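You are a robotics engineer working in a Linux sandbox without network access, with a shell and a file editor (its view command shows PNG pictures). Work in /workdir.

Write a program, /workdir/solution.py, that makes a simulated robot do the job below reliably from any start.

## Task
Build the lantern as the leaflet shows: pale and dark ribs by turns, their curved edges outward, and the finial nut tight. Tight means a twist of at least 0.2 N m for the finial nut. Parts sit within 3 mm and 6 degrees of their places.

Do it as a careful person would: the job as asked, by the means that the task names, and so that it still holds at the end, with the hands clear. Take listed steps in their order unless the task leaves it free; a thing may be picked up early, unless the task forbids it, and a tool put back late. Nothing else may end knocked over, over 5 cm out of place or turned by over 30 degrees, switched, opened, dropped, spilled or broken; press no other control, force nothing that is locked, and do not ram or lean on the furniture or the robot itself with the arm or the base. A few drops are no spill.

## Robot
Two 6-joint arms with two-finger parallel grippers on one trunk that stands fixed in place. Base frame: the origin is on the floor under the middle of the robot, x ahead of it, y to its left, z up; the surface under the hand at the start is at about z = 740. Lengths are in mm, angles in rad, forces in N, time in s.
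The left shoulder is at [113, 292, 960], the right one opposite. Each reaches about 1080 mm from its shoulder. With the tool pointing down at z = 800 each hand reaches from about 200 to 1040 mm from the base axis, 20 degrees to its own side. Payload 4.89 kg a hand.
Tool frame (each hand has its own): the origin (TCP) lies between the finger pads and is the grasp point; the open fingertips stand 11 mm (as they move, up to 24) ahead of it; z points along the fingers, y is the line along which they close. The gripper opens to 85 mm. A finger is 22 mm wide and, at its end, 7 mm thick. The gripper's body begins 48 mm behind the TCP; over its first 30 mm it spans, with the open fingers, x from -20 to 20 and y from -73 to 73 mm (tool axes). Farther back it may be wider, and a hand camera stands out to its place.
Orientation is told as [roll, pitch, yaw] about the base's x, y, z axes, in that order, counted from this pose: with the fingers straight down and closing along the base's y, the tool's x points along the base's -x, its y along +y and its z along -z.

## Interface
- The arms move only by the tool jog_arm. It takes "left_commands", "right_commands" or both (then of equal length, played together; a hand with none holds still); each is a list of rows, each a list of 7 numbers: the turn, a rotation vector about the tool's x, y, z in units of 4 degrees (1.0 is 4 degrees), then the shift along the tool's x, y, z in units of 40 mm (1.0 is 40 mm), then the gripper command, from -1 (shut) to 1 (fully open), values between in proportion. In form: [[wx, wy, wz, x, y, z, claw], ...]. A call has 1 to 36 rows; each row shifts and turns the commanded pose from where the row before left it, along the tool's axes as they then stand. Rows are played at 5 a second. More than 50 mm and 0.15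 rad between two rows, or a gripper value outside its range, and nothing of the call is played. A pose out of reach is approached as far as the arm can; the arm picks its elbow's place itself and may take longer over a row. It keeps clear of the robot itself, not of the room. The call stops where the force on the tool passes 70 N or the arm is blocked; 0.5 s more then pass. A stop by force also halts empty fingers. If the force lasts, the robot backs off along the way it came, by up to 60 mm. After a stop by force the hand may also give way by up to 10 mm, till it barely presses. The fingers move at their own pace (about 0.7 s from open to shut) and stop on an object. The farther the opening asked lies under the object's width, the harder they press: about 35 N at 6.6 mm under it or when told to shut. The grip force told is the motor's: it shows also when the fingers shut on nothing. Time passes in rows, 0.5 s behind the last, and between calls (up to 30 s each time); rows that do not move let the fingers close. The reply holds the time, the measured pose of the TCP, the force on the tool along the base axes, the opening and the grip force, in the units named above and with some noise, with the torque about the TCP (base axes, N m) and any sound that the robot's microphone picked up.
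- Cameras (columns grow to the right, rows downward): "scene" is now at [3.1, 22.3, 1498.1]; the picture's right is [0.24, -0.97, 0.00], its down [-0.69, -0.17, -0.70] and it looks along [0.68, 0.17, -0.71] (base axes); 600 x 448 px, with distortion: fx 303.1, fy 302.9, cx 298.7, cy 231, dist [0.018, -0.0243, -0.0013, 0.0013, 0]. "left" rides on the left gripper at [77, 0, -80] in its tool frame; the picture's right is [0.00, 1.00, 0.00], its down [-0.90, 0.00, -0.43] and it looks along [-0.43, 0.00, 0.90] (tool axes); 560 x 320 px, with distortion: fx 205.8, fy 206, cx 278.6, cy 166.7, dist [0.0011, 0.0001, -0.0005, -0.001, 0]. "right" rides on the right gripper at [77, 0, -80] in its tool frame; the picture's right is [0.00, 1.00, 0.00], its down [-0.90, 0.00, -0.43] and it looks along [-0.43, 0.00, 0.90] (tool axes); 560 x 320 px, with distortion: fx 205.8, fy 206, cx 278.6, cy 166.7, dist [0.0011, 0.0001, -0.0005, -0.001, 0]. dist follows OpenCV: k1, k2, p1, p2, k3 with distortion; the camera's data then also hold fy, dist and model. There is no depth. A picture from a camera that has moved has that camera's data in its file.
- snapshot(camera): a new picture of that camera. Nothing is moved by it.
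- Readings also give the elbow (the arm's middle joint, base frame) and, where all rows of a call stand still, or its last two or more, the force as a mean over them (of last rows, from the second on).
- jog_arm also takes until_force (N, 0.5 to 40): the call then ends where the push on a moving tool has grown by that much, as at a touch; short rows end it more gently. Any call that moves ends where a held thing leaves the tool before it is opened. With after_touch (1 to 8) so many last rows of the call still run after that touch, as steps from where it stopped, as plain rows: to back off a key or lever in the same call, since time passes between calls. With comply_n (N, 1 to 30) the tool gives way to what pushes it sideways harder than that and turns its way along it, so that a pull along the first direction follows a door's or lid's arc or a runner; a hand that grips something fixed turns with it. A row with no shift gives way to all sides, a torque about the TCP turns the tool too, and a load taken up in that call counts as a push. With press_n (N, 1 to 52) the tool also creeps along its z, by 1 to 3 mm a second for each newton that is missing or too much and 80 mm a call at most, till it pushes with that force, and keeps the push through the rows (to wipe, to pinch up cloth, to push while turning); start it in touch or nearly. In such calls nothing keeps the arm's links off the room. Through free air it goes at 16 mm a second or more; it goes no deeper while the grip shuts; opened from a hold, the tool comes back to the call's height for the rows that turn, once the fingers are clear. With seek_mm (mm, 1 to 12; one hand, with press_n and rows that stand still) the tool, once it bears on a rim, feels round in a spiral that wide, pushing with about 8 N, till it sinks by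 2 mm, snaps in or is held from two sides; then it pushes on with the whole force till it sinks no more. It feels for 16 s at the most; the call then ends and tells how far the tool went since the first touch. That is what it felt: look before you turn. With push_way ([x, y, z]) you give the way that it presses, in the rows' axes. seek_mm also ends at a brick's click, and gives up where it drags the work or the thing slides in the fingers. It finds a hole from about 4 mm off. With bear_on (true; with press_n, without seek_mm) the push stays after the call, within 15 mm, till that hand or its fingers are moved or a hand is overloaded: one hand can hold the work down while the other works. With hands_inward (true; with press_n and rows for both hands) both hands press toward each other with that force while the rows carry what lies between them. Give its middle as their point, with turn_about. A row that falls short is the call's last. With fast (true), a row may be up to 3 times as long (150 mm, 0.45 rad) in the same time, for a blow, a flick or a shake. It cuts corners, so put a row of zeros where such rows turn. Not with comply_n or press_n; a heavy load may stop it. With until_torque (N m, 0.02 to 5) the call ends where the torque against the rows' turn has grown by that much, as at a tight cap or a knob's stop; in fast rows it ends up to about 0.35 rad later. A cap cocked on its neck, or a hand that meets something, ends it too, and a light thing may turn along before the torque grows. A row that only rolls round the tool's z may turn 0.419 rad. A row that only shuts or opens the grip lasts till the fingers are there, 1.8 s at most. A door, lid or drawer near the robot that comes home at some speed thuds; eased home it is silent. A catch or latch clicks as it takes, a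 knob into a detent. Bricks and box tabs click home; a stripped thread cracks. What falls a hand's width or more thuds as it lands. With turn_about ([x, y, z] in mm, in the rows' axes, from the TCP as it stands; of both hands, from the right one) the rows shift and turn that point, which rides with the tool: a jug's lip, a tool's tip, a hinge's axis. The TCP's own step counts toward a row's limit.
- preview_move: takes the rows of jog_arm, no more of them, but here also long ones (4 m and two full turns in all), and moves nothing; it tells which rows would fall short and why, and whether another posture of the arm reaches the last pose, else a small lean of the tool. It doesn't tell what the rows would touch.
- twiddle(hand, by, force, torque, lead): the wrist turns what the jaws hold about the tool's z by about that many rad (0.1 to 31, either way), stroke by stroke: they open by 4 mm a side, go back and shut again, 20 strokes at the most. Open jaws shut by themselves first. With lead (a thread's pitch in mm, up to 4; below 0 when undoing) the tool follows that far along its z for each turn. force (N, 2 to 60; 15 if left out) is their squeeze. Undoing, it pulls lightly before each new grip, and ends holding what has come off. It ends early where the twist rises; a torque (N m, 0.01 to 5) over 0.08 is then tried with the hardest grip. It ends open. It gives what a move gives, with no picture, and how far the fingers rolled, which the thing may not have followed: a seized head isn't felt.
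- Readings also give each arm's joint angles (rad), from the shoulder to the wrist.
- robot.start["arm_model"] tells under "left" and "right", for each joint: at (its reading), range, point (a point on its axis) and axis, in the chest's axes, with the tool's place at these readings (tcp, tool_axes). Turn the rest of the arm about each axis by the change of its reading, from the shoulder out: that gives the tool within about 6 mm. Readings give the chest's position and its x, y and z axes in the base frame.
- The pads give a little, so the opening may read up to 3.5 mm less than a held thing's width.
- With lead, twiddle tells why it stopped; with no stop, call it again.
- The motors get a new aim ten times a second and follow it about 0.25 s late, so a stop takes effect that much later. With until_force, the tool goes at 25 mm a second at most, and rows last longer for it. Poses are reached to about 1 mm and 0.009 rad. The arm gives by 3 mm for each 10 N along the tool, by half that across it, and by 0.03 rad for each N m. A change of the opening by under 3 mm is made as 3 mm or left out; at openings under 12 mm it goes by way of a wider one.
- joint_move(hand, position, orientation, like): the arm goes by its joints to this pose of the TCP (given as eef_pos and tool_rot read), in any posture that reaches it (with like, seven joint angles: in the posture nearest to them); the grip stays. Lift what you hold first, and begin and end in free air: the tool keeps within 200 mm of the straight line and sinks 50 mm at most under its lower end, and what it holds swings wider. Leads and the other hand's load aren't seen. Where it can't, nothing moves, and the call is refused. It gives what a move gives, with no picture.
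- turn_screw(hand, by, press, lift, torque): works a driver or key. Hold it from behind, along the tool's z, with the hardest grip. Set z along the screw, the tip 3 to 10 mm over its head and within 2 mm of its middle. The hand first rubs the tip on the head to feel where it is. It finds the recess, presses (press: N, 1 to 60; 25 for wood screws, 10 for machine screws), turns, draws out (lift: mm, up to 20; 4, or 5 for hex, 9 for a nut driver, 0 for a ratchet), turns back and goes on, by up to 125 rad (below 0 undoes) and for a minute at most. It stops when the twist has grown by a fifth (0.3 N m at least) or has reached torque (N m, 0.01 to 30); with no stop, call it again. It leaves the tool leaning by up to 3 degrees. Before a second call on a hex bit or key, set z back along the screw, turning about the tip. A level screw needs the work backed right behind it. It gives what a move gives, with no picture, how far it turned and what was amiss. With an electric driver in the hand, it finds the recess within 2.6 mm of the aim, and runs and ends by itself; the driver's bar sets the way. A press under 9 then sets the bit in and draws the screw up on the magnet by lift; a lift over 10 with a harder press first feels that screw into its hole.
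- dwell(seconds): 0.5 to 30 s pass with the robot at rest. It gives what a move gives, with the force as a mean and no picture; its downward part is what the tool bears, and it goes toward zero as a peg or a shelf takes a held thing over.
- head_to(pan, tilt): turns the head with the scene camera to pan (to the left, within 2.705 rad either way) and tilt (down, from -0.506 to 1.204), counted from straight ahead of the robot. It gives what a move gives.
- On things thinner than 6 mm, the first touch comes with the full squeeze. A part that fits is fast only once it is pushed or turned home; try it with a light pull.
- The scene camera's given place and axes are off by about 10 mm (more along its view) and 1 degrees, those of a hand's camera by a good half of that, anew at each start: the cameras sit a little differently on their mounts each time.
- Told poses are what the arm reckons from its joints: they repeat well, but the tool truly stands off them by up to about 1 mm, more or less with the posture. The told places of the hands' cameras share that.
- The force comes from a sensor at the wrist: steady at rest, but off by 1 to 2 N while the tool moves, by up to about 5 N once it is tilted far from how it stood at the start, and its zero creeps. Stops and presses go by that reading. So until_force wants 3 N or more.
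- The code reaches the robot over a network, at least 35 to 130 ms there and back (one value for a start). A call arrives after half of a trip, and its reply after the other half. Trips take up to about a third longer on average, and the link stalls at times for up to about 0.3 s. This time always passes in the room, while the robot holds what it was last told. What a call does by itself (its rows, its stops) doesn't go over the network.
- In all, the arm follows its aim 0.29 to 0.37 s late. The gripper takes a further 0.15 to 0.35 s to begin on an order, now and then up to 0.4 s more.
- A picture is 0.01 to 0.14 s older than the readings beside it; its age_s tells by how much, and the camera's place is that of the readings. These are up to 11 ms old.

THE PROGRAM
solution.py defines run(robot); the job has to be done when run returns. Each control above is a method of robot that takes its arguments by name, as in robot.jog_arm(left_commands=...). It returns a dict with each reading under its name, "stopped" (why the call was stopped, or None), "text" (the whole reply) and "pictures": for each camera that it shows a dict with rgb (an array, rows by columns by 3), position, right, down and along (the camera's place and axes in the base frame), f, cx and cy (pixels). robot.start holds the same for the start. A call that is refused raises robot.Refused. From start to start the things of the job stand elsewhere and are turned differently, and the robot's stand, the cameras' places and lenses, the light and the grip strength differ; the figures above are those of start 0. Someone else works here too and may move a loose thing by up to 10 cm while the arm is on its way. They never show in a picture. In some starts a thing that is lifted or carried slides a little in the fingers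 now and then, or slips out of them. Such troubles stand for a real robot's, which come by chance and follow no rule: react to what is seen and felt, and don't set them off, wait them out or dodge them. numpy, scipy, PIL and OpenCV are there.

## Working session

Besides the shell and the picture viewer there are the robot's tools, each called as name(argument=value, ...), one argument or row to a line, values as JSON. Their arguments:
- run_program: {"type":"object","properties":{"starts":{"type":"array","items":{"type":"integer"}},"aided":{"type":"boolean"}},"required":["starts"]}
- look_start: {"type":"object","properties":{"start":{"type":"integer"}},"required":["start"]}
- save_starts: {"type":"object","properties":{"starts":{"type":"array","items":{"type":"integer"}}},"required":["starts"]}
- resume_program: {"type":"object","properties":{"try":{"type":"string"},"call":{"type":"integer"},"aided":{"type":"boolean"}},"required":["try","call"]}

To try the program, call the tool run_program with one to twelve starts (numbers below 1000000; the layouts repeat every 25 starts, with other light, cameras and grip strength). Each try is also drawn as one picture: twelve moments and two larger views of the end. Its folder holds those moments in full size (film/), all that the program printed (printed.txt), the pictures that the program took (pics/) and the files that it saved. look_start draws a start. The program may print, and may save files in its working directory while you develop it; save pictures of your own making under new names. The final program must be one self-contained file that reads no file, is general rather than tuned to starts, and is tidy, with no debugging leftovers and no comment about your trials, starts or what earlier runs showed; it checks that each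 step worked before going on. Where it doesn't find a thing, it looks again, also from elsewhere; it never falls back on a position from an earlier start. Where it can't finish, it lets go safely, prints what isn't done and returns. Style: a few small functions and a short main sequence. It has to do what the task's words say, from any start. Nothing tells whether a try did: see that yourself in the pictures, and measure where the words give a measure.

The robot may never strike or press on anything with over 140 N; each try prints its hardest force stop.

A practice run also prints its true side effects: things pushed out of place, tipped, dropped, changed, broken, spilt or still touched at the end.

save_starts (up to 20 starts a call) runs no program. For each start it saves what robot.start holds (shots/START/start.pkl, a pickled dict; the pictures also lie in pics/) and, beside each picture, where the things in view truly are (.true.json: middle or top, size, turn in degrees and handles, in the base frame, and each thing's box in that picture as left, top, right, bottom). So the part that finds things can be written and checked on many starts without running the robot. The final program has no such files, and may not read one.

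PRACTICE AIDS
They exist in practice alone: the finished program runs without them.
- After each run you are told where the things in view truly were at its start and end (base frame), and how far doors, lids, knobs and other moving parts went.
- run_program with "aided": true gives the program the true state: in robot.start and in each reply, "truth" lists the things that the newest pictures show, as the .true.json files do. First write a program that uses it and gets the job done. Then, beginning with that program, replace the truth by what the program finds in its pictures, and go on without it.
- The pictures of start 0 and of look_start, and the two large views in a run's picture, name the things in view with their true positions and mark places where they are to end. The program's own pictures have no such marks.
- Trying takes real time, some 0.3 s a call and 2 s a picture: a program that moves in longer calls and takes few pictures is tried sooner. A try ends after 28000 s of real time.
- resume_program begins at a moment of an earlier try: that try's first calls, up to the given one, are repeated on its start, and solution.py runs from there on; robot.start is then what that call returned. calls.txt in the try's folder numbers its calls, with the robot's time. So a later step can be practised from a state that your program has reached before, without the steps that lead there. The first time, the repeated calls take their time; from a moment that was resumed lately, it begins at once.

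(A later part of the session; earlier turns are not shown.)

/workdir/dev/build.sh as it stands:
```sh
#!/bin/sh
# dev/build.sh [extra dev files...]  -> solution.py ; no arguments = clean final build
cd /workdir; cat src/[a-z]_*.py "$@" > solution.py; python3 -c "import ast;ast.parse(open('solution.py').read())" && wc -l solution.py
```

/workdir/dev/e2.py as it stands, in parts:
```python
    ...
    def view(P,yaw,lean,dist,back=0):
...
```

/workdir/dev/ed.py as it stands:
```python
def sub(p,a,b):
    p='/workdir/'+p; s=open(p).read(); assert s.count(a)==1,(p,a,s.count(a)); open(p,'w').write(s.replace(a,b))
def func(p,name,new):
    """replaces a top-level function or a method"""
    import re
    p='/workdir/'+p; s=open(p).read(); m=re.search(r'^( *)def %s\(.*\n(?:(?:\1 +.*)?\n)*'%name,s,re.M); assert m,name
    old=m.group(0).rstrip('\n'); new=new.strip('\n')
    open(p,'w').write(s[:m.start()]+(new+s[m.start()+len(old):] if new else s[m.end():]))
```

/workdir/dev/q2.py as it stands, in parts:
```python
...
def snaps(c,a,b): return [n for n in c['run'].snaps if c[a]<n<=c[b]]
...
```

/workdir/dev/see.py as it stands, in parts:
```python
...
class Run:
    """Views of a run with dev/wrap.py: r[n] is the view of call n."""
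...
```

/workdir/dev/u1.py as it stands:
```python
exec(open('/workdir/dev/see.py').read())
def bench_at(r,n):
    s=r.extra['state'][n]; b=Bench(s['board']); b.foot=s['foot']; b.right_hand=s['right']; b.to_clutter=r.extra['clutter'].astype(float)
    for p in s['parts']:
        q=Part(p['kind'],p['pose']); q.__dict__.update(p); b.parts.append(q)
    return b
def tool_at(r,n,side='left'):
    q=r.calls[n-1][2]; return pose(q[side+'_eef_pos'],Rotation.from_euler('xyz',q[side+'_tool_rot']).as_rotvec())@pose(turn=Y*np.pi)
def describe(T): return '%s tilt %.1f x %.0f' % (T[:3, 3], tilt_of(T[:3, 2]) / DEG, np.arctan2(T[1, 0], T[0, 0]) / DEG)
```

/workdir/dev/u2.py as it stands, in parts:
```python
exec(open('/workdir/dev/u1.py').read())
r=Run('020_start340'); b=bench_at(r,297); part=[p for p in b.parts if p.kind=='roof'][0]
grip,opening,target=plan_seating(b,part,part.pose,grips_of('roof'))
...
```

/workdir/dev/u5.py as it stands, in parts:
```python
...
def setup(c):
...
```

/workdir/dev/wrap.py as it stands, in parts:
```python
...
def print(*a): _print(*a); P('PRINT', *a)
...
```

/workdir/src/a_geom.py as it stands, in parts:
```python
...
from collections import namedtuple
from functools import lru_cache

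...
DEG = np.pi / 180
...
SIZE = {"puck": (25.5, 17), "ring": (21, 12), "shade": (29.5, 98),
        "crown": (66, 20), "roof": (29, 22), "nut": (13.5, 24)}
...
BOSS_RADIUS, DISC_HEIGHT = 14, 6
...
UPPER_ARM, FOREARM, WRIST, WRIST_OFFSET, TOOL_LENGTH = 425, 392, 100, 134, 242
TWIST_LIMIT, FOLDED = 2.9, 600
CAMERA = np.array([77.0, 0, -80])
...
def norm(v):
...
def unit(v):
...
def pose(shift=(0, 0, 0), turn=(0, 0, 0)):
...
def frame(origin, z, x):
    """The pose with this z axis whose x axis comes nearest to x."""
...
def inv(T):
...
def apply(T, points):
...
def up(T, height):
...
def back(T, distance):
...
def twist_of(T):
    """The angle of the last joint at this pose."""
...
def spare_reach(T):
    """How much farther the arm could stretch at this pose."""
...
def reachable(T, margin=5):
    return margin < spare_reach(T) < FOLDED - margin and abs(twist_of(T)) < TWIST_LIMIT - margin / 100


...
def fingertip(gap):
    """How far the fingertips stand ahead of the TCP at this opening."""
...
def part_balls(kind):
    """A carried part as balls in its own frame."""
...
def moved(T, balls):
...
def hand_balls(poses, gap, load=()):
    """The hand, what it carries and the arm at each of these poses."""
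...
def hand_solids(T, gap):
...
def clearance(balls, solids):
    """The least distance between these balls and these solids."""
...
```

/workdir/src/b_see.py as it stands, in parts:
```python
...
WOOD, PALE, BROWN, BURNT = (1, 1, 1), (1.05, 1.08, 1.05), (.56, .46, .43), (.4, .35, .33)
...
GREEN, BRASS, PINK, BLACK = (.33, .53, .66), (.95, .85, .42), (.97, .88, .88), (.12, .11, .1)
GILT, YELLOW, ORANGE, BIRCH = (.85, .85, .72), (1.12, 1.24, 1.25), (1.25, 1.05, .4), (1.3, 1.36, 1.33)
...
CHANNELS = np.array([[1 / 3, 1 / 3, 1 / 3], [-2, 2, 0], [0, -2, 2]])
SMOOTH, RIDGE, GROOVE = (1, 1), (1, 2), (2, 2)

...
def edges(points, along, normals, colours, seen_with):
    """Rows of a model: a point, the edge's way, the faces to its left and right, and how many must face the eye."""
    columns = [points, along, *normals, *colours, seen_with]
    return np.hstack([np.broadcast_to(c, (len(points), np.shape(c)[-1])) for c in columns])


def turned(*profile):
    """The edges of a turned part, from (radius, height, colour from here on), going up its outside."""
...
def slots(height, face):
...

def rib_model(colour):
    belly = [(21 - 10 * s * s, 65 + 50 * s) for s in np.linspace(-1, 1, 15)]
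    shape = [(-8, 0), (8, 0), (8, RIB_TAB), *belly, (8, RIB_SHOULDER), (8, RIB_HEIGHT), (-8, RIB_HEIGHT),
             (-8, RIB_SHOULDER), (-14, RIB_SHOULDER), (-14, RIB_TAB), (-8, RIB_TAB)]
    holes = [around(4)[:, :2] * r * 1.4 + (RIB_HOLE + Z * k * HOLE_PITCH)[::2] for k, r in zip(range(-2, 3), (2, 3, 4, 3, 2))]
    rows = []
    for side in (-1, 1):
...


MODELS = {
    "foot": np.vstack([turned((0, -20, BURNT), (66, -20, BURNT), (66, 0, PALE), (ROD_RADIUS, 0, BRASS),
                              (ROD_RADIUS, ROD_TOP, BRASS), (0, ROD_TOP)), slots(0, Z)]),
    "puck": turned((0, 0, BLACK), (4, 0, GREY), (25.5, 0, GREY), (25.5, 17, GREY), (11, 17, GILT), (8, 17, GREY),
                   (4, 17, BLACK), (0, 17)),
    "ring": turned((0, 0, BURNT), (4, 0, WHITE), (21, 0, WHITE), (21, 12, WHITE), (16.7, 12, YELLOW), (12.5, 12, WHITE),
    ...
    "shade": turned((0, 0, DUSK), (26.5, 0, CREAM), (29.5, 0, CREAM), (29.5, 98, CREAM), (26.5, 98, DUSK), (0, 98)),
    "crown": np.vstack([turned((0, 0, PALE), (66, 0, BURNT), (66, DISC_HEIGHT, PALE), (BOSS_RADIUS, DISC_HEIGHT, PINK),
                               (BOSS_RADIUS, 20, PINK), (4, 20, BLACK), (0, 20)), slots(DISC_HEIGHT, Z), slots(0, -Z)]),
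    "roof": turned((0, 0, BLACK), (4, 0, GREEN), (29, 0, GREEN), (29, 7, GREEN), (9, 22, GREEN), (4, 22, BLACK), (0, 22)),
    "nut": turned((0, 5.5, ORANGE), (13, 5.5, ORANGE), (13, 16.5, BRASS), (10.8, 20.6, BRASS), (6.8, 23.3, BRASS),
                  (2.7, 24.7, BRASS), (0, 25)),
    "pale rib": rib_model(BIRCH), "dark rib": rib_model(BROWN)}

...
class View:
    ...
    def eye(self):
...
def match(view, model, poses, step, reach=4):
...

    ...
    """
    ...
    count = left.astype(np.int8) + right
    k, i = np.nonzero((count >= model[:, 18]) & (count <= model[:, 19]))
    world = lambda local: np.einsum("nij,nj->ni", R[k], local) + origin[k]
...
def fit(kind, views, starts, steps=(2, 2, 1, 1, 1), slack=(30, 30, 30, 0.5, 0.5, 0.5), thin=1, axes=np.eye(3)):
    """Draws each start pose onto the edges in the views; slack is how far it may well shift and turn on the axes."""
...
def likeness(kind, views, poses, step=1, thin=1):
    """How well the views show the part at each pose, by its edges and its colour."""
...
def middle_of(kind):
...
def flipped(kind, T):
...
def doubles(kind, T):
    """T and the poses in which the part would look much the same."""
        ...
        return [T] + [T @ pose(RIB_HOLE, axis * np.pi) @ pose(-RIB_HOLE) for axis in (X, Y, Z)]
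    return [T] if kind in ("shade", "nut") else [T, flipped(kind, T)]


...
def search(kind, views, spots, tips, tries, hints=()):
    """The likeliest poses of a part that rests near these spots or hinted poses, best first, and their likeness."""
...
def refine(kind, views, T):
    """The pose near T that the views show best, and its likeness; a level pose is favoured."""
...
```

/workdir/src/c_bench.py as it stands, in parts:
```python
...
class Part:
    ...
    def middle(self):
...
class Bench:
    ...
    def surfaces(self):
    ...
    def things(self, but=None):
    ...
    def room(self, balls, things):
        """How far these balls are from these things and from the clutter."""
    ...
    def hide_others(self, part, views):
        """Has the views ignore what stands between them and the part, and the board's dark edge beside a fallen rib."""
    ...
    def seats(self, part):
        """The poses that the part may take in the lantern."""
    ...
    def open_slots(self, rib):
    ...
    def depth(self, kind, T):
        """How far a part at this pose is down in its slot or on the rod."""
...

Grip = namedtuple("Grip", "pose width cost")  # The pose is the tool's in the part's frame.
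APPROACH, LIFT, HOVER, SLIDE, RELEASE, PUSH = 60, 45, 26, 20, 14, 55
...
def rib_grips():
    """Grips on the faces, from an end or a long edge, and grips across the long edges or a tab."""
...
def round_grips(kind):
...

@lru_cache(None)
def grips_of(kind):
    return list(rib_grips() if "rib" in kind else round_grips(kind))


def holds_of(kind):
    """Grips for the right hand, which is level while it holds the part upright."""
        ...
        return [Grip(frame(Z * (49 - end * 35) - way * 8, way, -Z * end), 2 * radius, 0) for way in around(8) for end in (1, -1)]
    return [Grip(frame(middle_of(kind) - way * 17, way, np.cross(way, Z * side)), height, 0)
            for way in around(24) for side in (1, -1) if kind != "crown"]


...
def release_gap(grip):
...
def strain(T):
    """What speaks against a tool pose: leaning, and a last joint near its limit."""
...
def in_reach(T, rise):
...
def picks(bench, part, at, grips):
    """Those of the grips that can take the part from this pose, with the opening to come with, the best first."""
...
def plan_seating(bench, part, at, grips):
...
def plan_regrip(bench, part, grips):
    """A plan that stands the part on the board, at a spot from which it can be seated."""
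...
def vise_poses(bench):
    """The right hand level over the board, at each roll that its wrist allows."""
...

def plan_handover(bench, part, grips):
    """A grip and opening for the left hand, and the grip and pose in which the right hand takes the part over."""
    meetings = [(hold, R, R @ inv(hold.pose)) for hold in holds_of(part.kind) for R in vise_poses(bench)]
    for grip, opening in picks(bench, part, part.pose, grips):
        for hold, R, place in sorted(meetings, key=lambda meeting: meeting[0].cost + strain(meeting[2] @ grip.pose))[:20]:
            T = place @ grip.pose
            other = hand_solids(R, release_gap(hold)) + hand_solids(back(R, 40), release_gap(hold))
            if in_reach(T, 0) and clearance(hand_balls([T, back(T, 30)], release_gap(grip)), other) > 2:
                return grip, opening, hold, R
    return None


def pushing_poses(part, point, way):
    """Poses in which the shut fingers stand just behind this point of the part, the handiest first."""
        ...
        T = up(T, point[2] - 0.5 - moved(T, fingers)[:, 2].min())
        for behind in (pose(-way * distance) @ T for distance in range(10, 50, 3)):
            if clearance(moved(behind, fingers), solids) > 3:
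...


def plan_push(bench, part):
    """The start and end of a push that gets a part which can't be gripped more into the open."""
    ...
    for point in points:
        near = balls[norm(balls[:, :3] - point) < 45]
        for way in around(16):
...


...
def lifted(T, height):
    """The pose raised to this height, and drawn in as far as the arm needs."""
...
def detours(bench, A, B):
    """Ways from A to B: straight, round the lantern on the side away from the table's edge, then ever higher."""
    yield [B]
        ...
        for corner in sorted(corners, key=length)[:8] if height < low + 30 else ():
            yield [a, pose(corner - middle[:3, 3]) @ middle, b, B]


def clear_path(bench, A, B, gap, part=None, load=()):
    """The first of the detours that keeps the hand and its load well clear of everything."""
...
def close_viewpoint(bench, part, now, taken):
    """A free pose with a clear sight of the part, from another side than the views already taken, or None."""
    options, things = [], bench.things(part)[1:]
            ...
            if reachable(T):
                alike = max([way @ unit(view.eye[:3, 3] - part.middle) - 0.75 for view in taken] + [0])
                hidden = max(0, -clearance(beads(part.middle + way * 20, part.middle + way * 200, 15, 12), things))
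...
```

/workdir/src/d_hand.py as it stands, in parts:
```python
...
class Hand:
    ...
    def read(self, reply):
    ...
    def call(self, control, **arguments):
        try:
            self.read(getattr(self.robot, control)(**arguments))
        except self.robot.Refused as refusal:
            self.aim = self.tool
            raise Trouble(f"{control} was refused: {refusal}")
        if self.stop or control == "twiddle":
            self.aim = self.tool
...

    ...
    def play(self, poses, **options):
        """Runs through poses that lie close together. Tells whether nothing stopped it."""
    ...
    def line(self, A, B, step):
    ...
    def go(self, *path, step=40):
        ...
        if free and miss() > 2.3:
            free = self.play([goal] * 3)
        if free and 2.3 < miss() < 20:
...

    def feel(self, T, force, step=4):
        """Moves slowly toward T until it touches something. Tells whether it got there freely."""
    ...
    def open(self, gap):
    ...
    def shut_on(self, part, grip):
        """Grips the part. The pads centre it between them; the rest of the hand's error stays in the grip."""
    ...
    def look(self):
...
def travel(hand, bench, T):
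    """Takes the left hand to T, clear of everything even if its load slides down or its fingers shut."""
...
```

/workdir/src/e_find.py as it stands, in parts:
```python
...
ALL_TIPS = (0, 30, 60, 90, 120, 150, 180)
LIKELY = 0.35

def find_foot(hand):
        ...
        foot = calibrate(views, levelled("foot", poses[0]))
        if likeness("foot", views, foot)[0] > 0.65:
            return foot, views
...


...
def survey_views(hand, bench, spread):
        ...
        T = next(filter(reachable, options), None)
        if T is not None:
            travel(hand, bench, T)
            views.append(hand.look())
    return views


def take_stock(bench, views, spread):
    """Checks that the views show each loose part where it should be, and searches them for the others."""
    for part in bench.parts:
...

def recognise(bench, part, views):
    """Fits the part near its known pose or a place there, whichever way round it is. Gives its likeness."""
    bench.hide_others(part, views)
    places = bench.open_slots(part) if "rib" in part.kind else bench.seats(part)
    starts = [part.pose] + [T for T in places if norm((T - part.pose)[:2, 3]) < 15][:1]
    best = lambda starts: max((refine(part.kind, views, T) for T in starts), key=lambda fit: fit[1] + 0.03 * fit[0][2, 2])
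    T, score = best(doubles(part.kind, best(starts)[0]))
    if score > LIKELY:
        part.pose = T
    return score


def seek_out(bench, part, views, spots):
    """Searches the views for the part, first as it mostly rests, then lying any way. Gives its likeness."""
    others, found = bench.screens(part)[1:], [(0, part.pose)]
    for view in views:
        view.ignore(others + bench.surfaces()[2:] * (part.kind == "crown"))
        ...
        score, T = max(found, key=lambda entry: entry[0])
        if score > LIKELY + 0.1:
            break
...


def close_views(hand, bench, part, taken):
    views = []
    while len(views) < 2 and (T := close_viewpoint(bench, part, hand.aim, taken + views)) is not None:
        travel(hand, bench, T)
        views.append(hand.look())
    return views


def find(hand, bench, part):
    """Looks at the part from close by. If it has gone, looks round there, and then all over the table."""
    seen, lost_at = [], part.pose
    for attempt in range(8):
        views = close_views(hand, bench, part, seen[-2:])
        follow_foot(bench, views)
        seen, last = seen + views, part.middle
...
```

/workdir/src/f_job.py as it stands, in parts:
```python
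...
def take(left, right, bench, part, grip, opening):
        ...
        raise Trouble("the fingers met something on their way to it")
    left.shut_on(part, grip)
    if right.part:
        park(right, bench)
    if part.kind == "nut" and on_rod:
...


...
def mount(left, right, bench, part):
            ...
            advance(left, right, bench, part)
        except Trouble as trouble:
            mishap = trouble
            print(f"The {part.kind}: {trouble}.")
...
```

View /workdir/v/a.png

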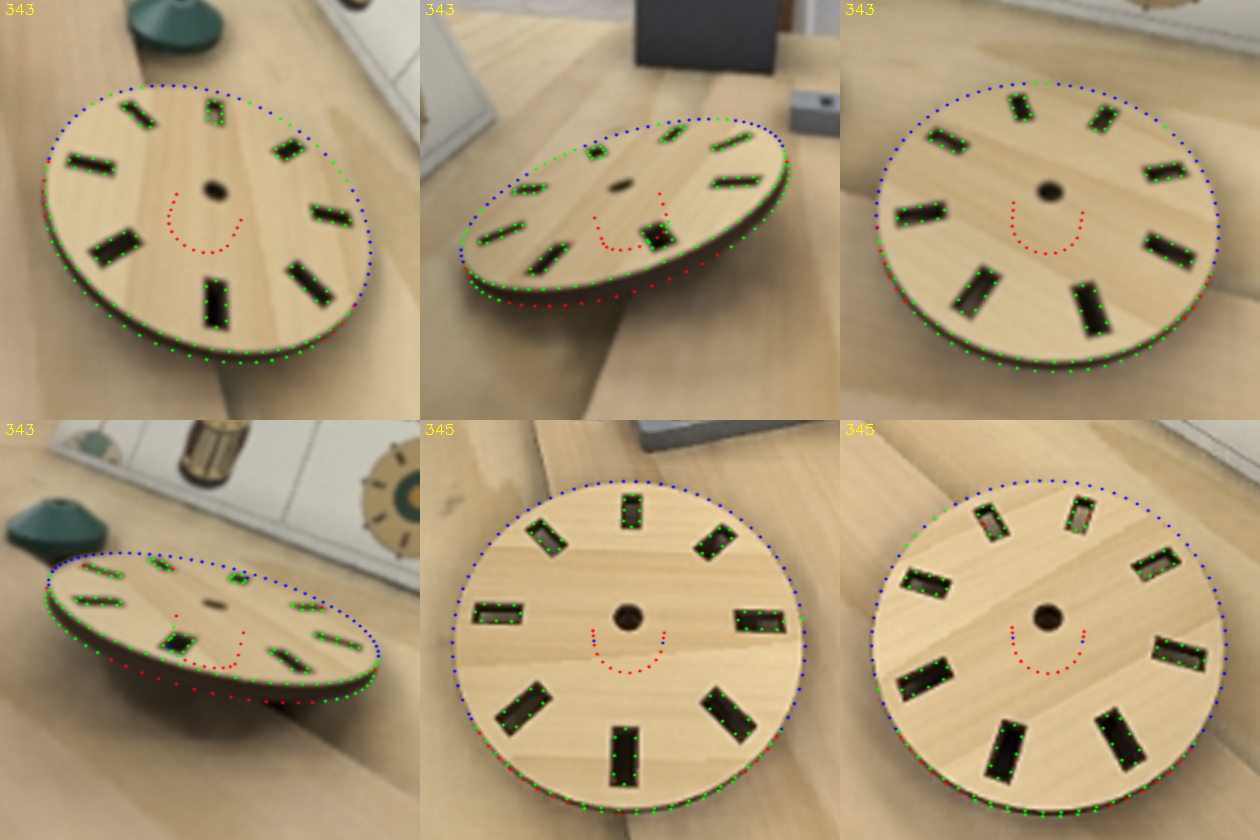

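```bash
cd /workdir; cp -r src src_v20; cat > dev/e5.py <<'E'
from ed import *
B='src/b_see.py'
sub(B,'SMOOTH, RIDGE, GROOVE = (1, 1), (1, 2), (2, 2)','SMOOTH, RIDGE, GROOVE = (1, 1, -1e4), (1, 2, -1e4), (2, 2, -1e4)')
sub(B,'''    """Rows of a model: a point, the edge's way, the faces to its left and right, and how many must face the eye."""''',
'''    """Rows of a model: a point, the edge's way, the faces to its left and right and their colours.

    The edge is seen with so many of these faces toward the eye, at least and at most, and from above a height.
    """''')
sub(B,'''def rib_model(colour):''','''def crown_model():
    body = turned((0, 0, BLACK), (4, 0, PALE), (66, 0, BURNT), (66, DISC_HEIGHT, PALE), (BOSS_RADIUS, DISC_HEIGHT, PINK),
                  (BOSS_RADIUS, 20, PINK), (4, 20, BLACK), (0, 20))
    body[body[:, 2] > DISC_HEIGHT, 20] = 0
    return np.vstack([body, slots(DISC_HEIGHT, Z), slots(0, -Z)])


def rib_model(colour):''')
sub(B,'''    "crown": np.vstack([turned((0, 0, PALE), (66, 0, BURNT), (66, DISC_HEIGHT, PALE), (BOSS_RADIUS, DISC_HEIGHT, PINK),
                               (BOSS_RADIUS, 20, PINK), (4, 20, BLACK), (0, 20)), slots(DISC_HEIGHT, Z), slots(0, -Z)]),
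''','')
sub(B,'''    "pale rib": rib_model(BIRCH)''','''    "crown": crown_model(), "pale rib": rib_model(BIRCH)''')
sub(B,'(count <= model[:, 19]))','(count <= model[:, 19]) & (eye[:, 2:] > model[:, 20]))')
sub(B,'''    return [T] if kind in ("shade", "nut") else [T, flipped(kind, T)]''','''    if kind == "crown":
        return [T, T @ pose(Z * DISC_HEIGHT, X * np.pi)]
    return [T] if kind in ("shade", "nut") else [T, flipped(kind, T)]''')
sub('src/a_geom.py','''    return margin < spare_reach(T) < FOLDED - margin and abs(twist_of(T)) < TWIST_LIMIT - margin / 100''',
'''    x, y, _ = apply(T, -Z * TOOL_LENGTH)
    off_trunk = x + min(y, 0) > TRUNK + margin
    return off_trunk and margin < spare_reach(T) < FOLDED - margin and abs(twist_of(T)) < TWIST_LIMIT - margin / 100''')
sub('src/a_geom.py','TWIST_LIMIT, FOLDED = 2.9, 600','TWIST_LIMIT, FOLDED, TRUNK = 2.9, 600, 200')
E
cd dev; python3 e5.py; cd ..; cat > dev/u8.py <<'E'
exec(open('/workdir/dev/u5.py').read().split("if __name__")[0])
for kind in ('crown','roof','nut'):
    rows=[]
    for c in C:
        if c['kind']!=kind: continue
        b,part,views=setup(c); recognise(b,part,views); T=part.pose
        other=lambda T: T@pose(Z*6,X*np.pi) if kind=='crown' else flipped(kind,T)
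        if T[2,2]<0: T=other(T)
        U,su=refine(kind,views,T); D,sd=refine(kind,views,other(T)); rows.append((c['true'],su,sd))
    rows=np.array(rows); u=rows[rows[:,0]<90]; print(kind,len(u),np.percentile(u[:,1]-u[:,2],[0,5,25,50,100])); print(rows[rows[:,0]>90])
E
python3 dev/u8.py; python3 - <<'E'
exec(open('/workdir/dev/u1.py').read())
m=[]
for d in sorted(glob.glob('/workdir/runs/019*')+glob.glob('/workdir/runs/020*')):
    if '342' in d: continue
    r=Run(d); v=[apply(tool_at(r,i+1),-Z*242) for i,c in enumerate(r.calls) if isinstance(c[2],dict) and 't' in c[2]]
    v=np.array(v); i=np.argmin(v[:,0]+np.minimum(v[:,1],0)); print(d[-3:],v[i])
E
```

```text
crown 31 [0.08 0.09 0.1  0.11 0.14]
[[162.     0.63   0.79]
 [162.     0.6    0.75]
 [162.     0.58   0.73]
 [162.     0.6    0.74]
 [162.     0.58   0.73]
 [162.     0.62   0.77]
 [162.     0.57   0.72]
 [162.     0.59   0.73]
 [162.     0.6    0.75]
 [162.     0.57   0.72]
 [162.     0.57   0.73]
 [162.     0.57   0.73]
 [162.     0.57   0.72]
 [162.     0.6    0.75]
 [162.     0.6    0.76]
 [180.     0.51   0.65]]
roof 33 [0.07 0.07 0.08 0.12 0.38]
[[180.     0.65   0.85]]
nut 35 [-0.13 -0.13 -0.1  -0.04  0.11]
[]
330 [ 417.9  493.8 1341.2]
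331 [ 239.26   55.17 1048.43]
332 [ 273.74   37.99 1038.23]
336 [ 286.47  140.01 1047.93]
337 [ 385.79  322.59 1105.36]
338 [ 321.82  104.98 1046.93]
339 [ 357.04  433.96 1335.56]
340 [ 345.45    5.4  1058.02]
341 [ 269.57  155.6  1046.29]
343 [ 370.49   85.55 1129.82]
345 [ 379.29  516.95 1036.71]
346 [ 231.68   28.47 1050.16]
347 [ 389.07  328.43 1107.49]
348 [ 222.87   99.53 1041.04]
```

```bash
cd /workdir; cat > dev/e6.py <<'E'
from ed import *
C,D,F,J='src/c_bench.py','src/d_hand.py','src/e_find.py','src/f_job.py'
sub(C,'''Grip = namedtuple("Grip", "pose width cost")  # The pose is the tool's in the part's frame.''',
'''# A grip's pose is the tool's in the part's frame. One that is taken askew becomes squared as the part is lifted.
Grip = namedtuple("Grip", "pose width cost squared", defaults=[None])''')
sub(C,'''@lru_cache(None)
def grips_of(kind):
    return list(rib_grips() if "rib" in kind else round_grips(kind))
''','''def on_rim(way, side, slant, overlap):
    """A grip on the faces of the crown's disc, from its flat side at this slant, with one finger close past the rim."""
    z, lower = Z * np.sin(slant) - way * np.cos(slant), way * np.sin(slant) + Z * np.cos(slant)
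    edge = way * SIZE["crown"][0] + Z * DISC_HEIGHT - lower * (10.5 if slant else DISC_HEIGHT / 2)
    return Grip(frame(edge + z * (overlap - fingertip(DISC_HEIGHT)), z, np.cross(way, Z * side)), DISC_HEIGHT, slant / DEG)


@lru_cache(None)
def grips_of(kind):
    on_rims = [on_rim(way, side, slant * DEG, overlap)._replace(squared=on_rim(way, side, 0, overlap))
               for way in around(24) for side in (1, -1) for slant, overlap in ((12, 16), (24, 13), (35, 9))]
    return list(rib_grips() if "rib" in kind else round_grips(kind)) + on_rims * (kind == "crown")
''')
sub(C,'''    return [Grip(frame(middle_of(kind) - way * 17, way, np.cross(way, Z * side)), height, 0)
            for way in around(24) for side in (1, -1) if kind != "crown"]''',
'''    if kind == "crown":
        return [on_rim(way, side, 0, 18) for way in around(24) for side in (1, -1)]
    return [Grip(frame(middle_of(kind) - way * 17, way, np.cross(way, Z * side)), height, 0)
            for way in around(24) for side in (1, -1)]''')
func(C,'plan_handover','''
def plan_handover(bench, part, grips):
    """A grip and opening for the left hand, and the grip and pose in which the right hand takes the part over."""
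    meetings = [(hold, R, R @ inv(hold.pose)) for hold in holds_of(part.kind) for R in vise_poses(bench)]
    for grip, opening in picks(bench, part, part.pose, grips):
        held = (grip.squared or grip).pose
        for hold, R, place in sorted(meetings, key=lambda meeting: meeting[0].cost + strain(meeting[2] @ held))[:20]:
            T = place @ held
            other = hand_solids(R, release_gap(hold)) + hand_solids(back(R, 40), release_gap(hold))
            if in_reach(T, 0) and clearance(hand_balls([T, back(T, 30)], release_gap(grip)), other) > 2:
                return grip, opening, hold, R
    return None
''')
sub(C,'near = balls[norm(balls[:, :3] - point) < 45]','near = balls[norm(balls[:, :3] - point) < (45 if "rib" in part.kind else np.inf)]')
sub(C,'for distance in range(10, 50, 3)):','for distance in range(10, 90, 3)):')
sub(C,'''round the lantern on the side away from the table's edge, then ever higher."""''','''round the lantern away from the table's edge, ever higher, or first aside."""''')
sub(C,'''            yield [a, pose(corner - middle[:3, 3]) @ middle, b, B]
''','''            yield [a, pose(corner - middle[:3, 3]) @ middle, b, B]
    for aside in (pose(way * distance) @ A for distance in (60, 130) for way in around(8)):
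        yield from ([aside, lifted(aside, height), lifted(B, height), B] for height in (low, low + 85))
''')
sub(C,'''    """A free pose with a clear sight of the part, from another side than the views already taken, or None."""''',
'''    """A free pose with a clear sight of the part, from another side than the camera's places so far, or None."""''')
sub(C,'unit(view.eye[:3, 3] - part.middle) - 0.75 for view in taken]','unit(eye - part.middle) - 0.75 for eye in taken]')
sub(D,'''            self.read(getattr(self.robot, control)(**arguments))
''','''            reply = getattr(self.robot, control)(**arguments)
''')
sub(D,'''        if self.stop or control == "twiddle":''','''        self.read(reply)
        if self.stop or control == "twiddle" or "out of reach" in reply["text"]:''')
sub(D,'free = self.play([goal] * 3)','free = self.play(self.line(self.aim, goal, step) + [goal] * 2)')
sub(F,'LIKELY = 0.35','LIKELY, PLAIN = 0.35, 0.65')
sub(F,'if likeness("foot", views, foot)[0] > 0.65:','if likeness("foot", views, foot)[0] > PLAIN:')
func(F,'recognise','''
def recognise(bench, part, views):
    """Fits the part near its known pose or a place there, whichever way round it is. Gives its likeness."""
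    bench.hide_others(part, views)
    places = bench.open_slots(part) if "rib" in part.kind else bench.seats(part)
    starts = [part.pose] + [T for T in places if norm((T - part.pose)[:2, 3]) < 15][:1]
    upright = 0.07 if part.kind in ("puck", "ring", "nut") else 0.03
    best = lambda starts: max((refine(part.kind, views, T) for T in starts), key=lambda fit: fit[1] + upright * fit[0][2, 2])
    T, score = best(doubles(part.kind, best(starts)[0]))
    if LIKELY < score < PLAIN and "rib" not in part.kind:
        ground = np.r_[apply(T, middle_of(part.kind))[:2], apply(T, MODELS[part.kind][:, :3])[:, 2].min()]
        T, score = best([T, *search(part.kind, views, np.vstack([ground, ground + 12 * around(6)]), ALL_TIPS, 150)[0][:3]])
    if score > LIKELY:
        part.pose = T
    return score
''')
sub(F,'if score > LIKELY + 0.1:','if score > (LIKELY + 0.1 if "rib" in part.kind else PLAIN):')
func(F,'close_views','''
def close_views(hand, bench, part, taken):
    """Two views of the part from different sides, or fewer if the hand can't get to see it."""
    views, eyes = [], [view.eye[:3, 3] for view in taken]
    for _ in range(4):
        T = close_viewpoint(bench, part, hand.aim, eyes) if len(views) < 2 else None
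        if T is None:
            break
        eyes.append(apply(T, CAMERA))
        with suppress(Trouble):
            travel(hand, bench, T)
            views.append(hand.look())
    return views
''')
sub(F,'''        if T is not None:
            travel(hand, bench, T)
            views.append(hand.look())
    return views


def take_stock''','''        if T is not None:
            with suppress(Trouble):
                travel(hand, bench, T)
                views.append(hand.look())
    return views


def take_stock''')
sub('src/a_geom.py','from functools import','from contextlib import suppress\nfrom functools import')
sub(J,'''    left.shut_on(part, grip)
    if right.part:
        park''','''    if grip.squared:
        left.open(0)
        left.feel(up(left.aim, LIFT), 20, 8)
        grip, part.pose = grip.squared, left.tool @ inv(grip.squared.pose)
    left.shut_on(part, grip)
    if right.part:
        park''')
sub(J,'''    except Trouble as trouble:
        print(f"Stopped''','''    except (Trouble, ValueError) as trouble:
        print(f"Stopped''')
E
cd dev; python3 e6.py; cd ..; cat > dev/u9.py <<'E'
exec(open('/workdir/dev/u1.py').read())
for name,n,kind,m in (('020_start340',297,'roof',300),('020_start341',114,'shade',117),('020_start341',346,'roof',349)):
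    r=Run(name); b=bench_at(r,n); part=[p for p in b.parts if p.kind==kind][0]
    grip,opening,target=plan_seating(b,part,part.pose,grips_of(kind))
    A=tool_at(r,m); B=up(target,b.depth(kind,target)+HOVER)@grip.pose
    balls=moved(inv(grip.pose),part_balls(kind)); load=[balls,moved(pose(-SLIDE*B[2,:3]),balls)]
    t=time.time()
    try: print([T[:3,3].round() for T in clear_path(b,A,B,grip.width,part,load)],time.time()-t)
    except Trouble as e:
        print(e,time.time()-t); things=b.things(part)+b.surfaces(); room=lambda T:b.room(hand_balls([T],grip.width,load),things); print(room(A),room(B),[room(up(A,h)) for h in (10,20,40,80)])
for name,n in (('020_start343',270),('020_start345',282)):
    r=Run(name); b=bench_at(r,n); part=[p for p in b.parts if p.kind=='crown'][0]
    i=r.snaps.index(n); print(recognise(b,part,[r[r.snaps[i-1]],r[n]]),describe(part.pose))
    g=grips_of('crown'); t=time.time()
    print(plan_seating(b,part,part.pose,g),plan_regrip(b,part,g)); p=plan_handover(b,part,g)
    if p: print(describe(part.pose@p[0].pose),p[0].cost,p[1],describe(p[3]),describe(p[3]@inv(p[2].pose)@p[0].squared.pose),time.time()-t)
    p=plan_push(b,part); print(p and describe(p[0]),time.time()-t)
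E
python3 dev/u9.py
```

```text
[array([818., 195., 820.]), array([ 751.,  215., 1064.]), array([ 729.,  290., 1064.]), array([729., 290., 979.])] 1.199749231338501
[array([1040.,  293., 1046.]), array([ 734.,  296., 1046.]), array([ 734.,  296., 1046.])] 1.757317066192627
there is no clear way for the hand 1.5164117813110352
-5.920569385235467 21.233211077800252 [np.float64(-5.92056054438649), np.float64(-5.920551703537512), np.float64(-5.920534021839558), np.float64(-1.8882944692479668)]
0.7887459211179841 [772.41  63.06 766.99] tilt 162.1 x -14
None None
[714.01  94.82 796.2 ] tilt 131.1 x -121 24.0 26 [ 651.46  168.49 1010.5 ] tilt 90.0 x 0 [ 702.78  219.55 1087.9 ] tilt 180.0 x -135 0.38143062591552734
[813.37  30.37 780.82] tilt 160.0 x 180 0.46662259101867676
0.647055657406664 [736.9   75.35 769.61] tilt 180.0 x -16
None None
[686.68 127.77 781.04] tilt 125.0 x -136 35.0 26 [ 650.79  169.75 1008.61] tilt 90.0 x 0 [ 702.03  220.9  1090.01] tilt 180.0 x -135 0.41779160499572754
[661.14  43.97 782.3 ] tilt 180.0 x 180 0.484358549118042
```

```bash
cd /workdir; sed -i 's/^def choose(rng):.*/def choose(rng): return {11, 13}/' dev/drop.py; dev/build.sh dev/wrap.py dev/drop.py
```

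```text
1688 solution.py
```

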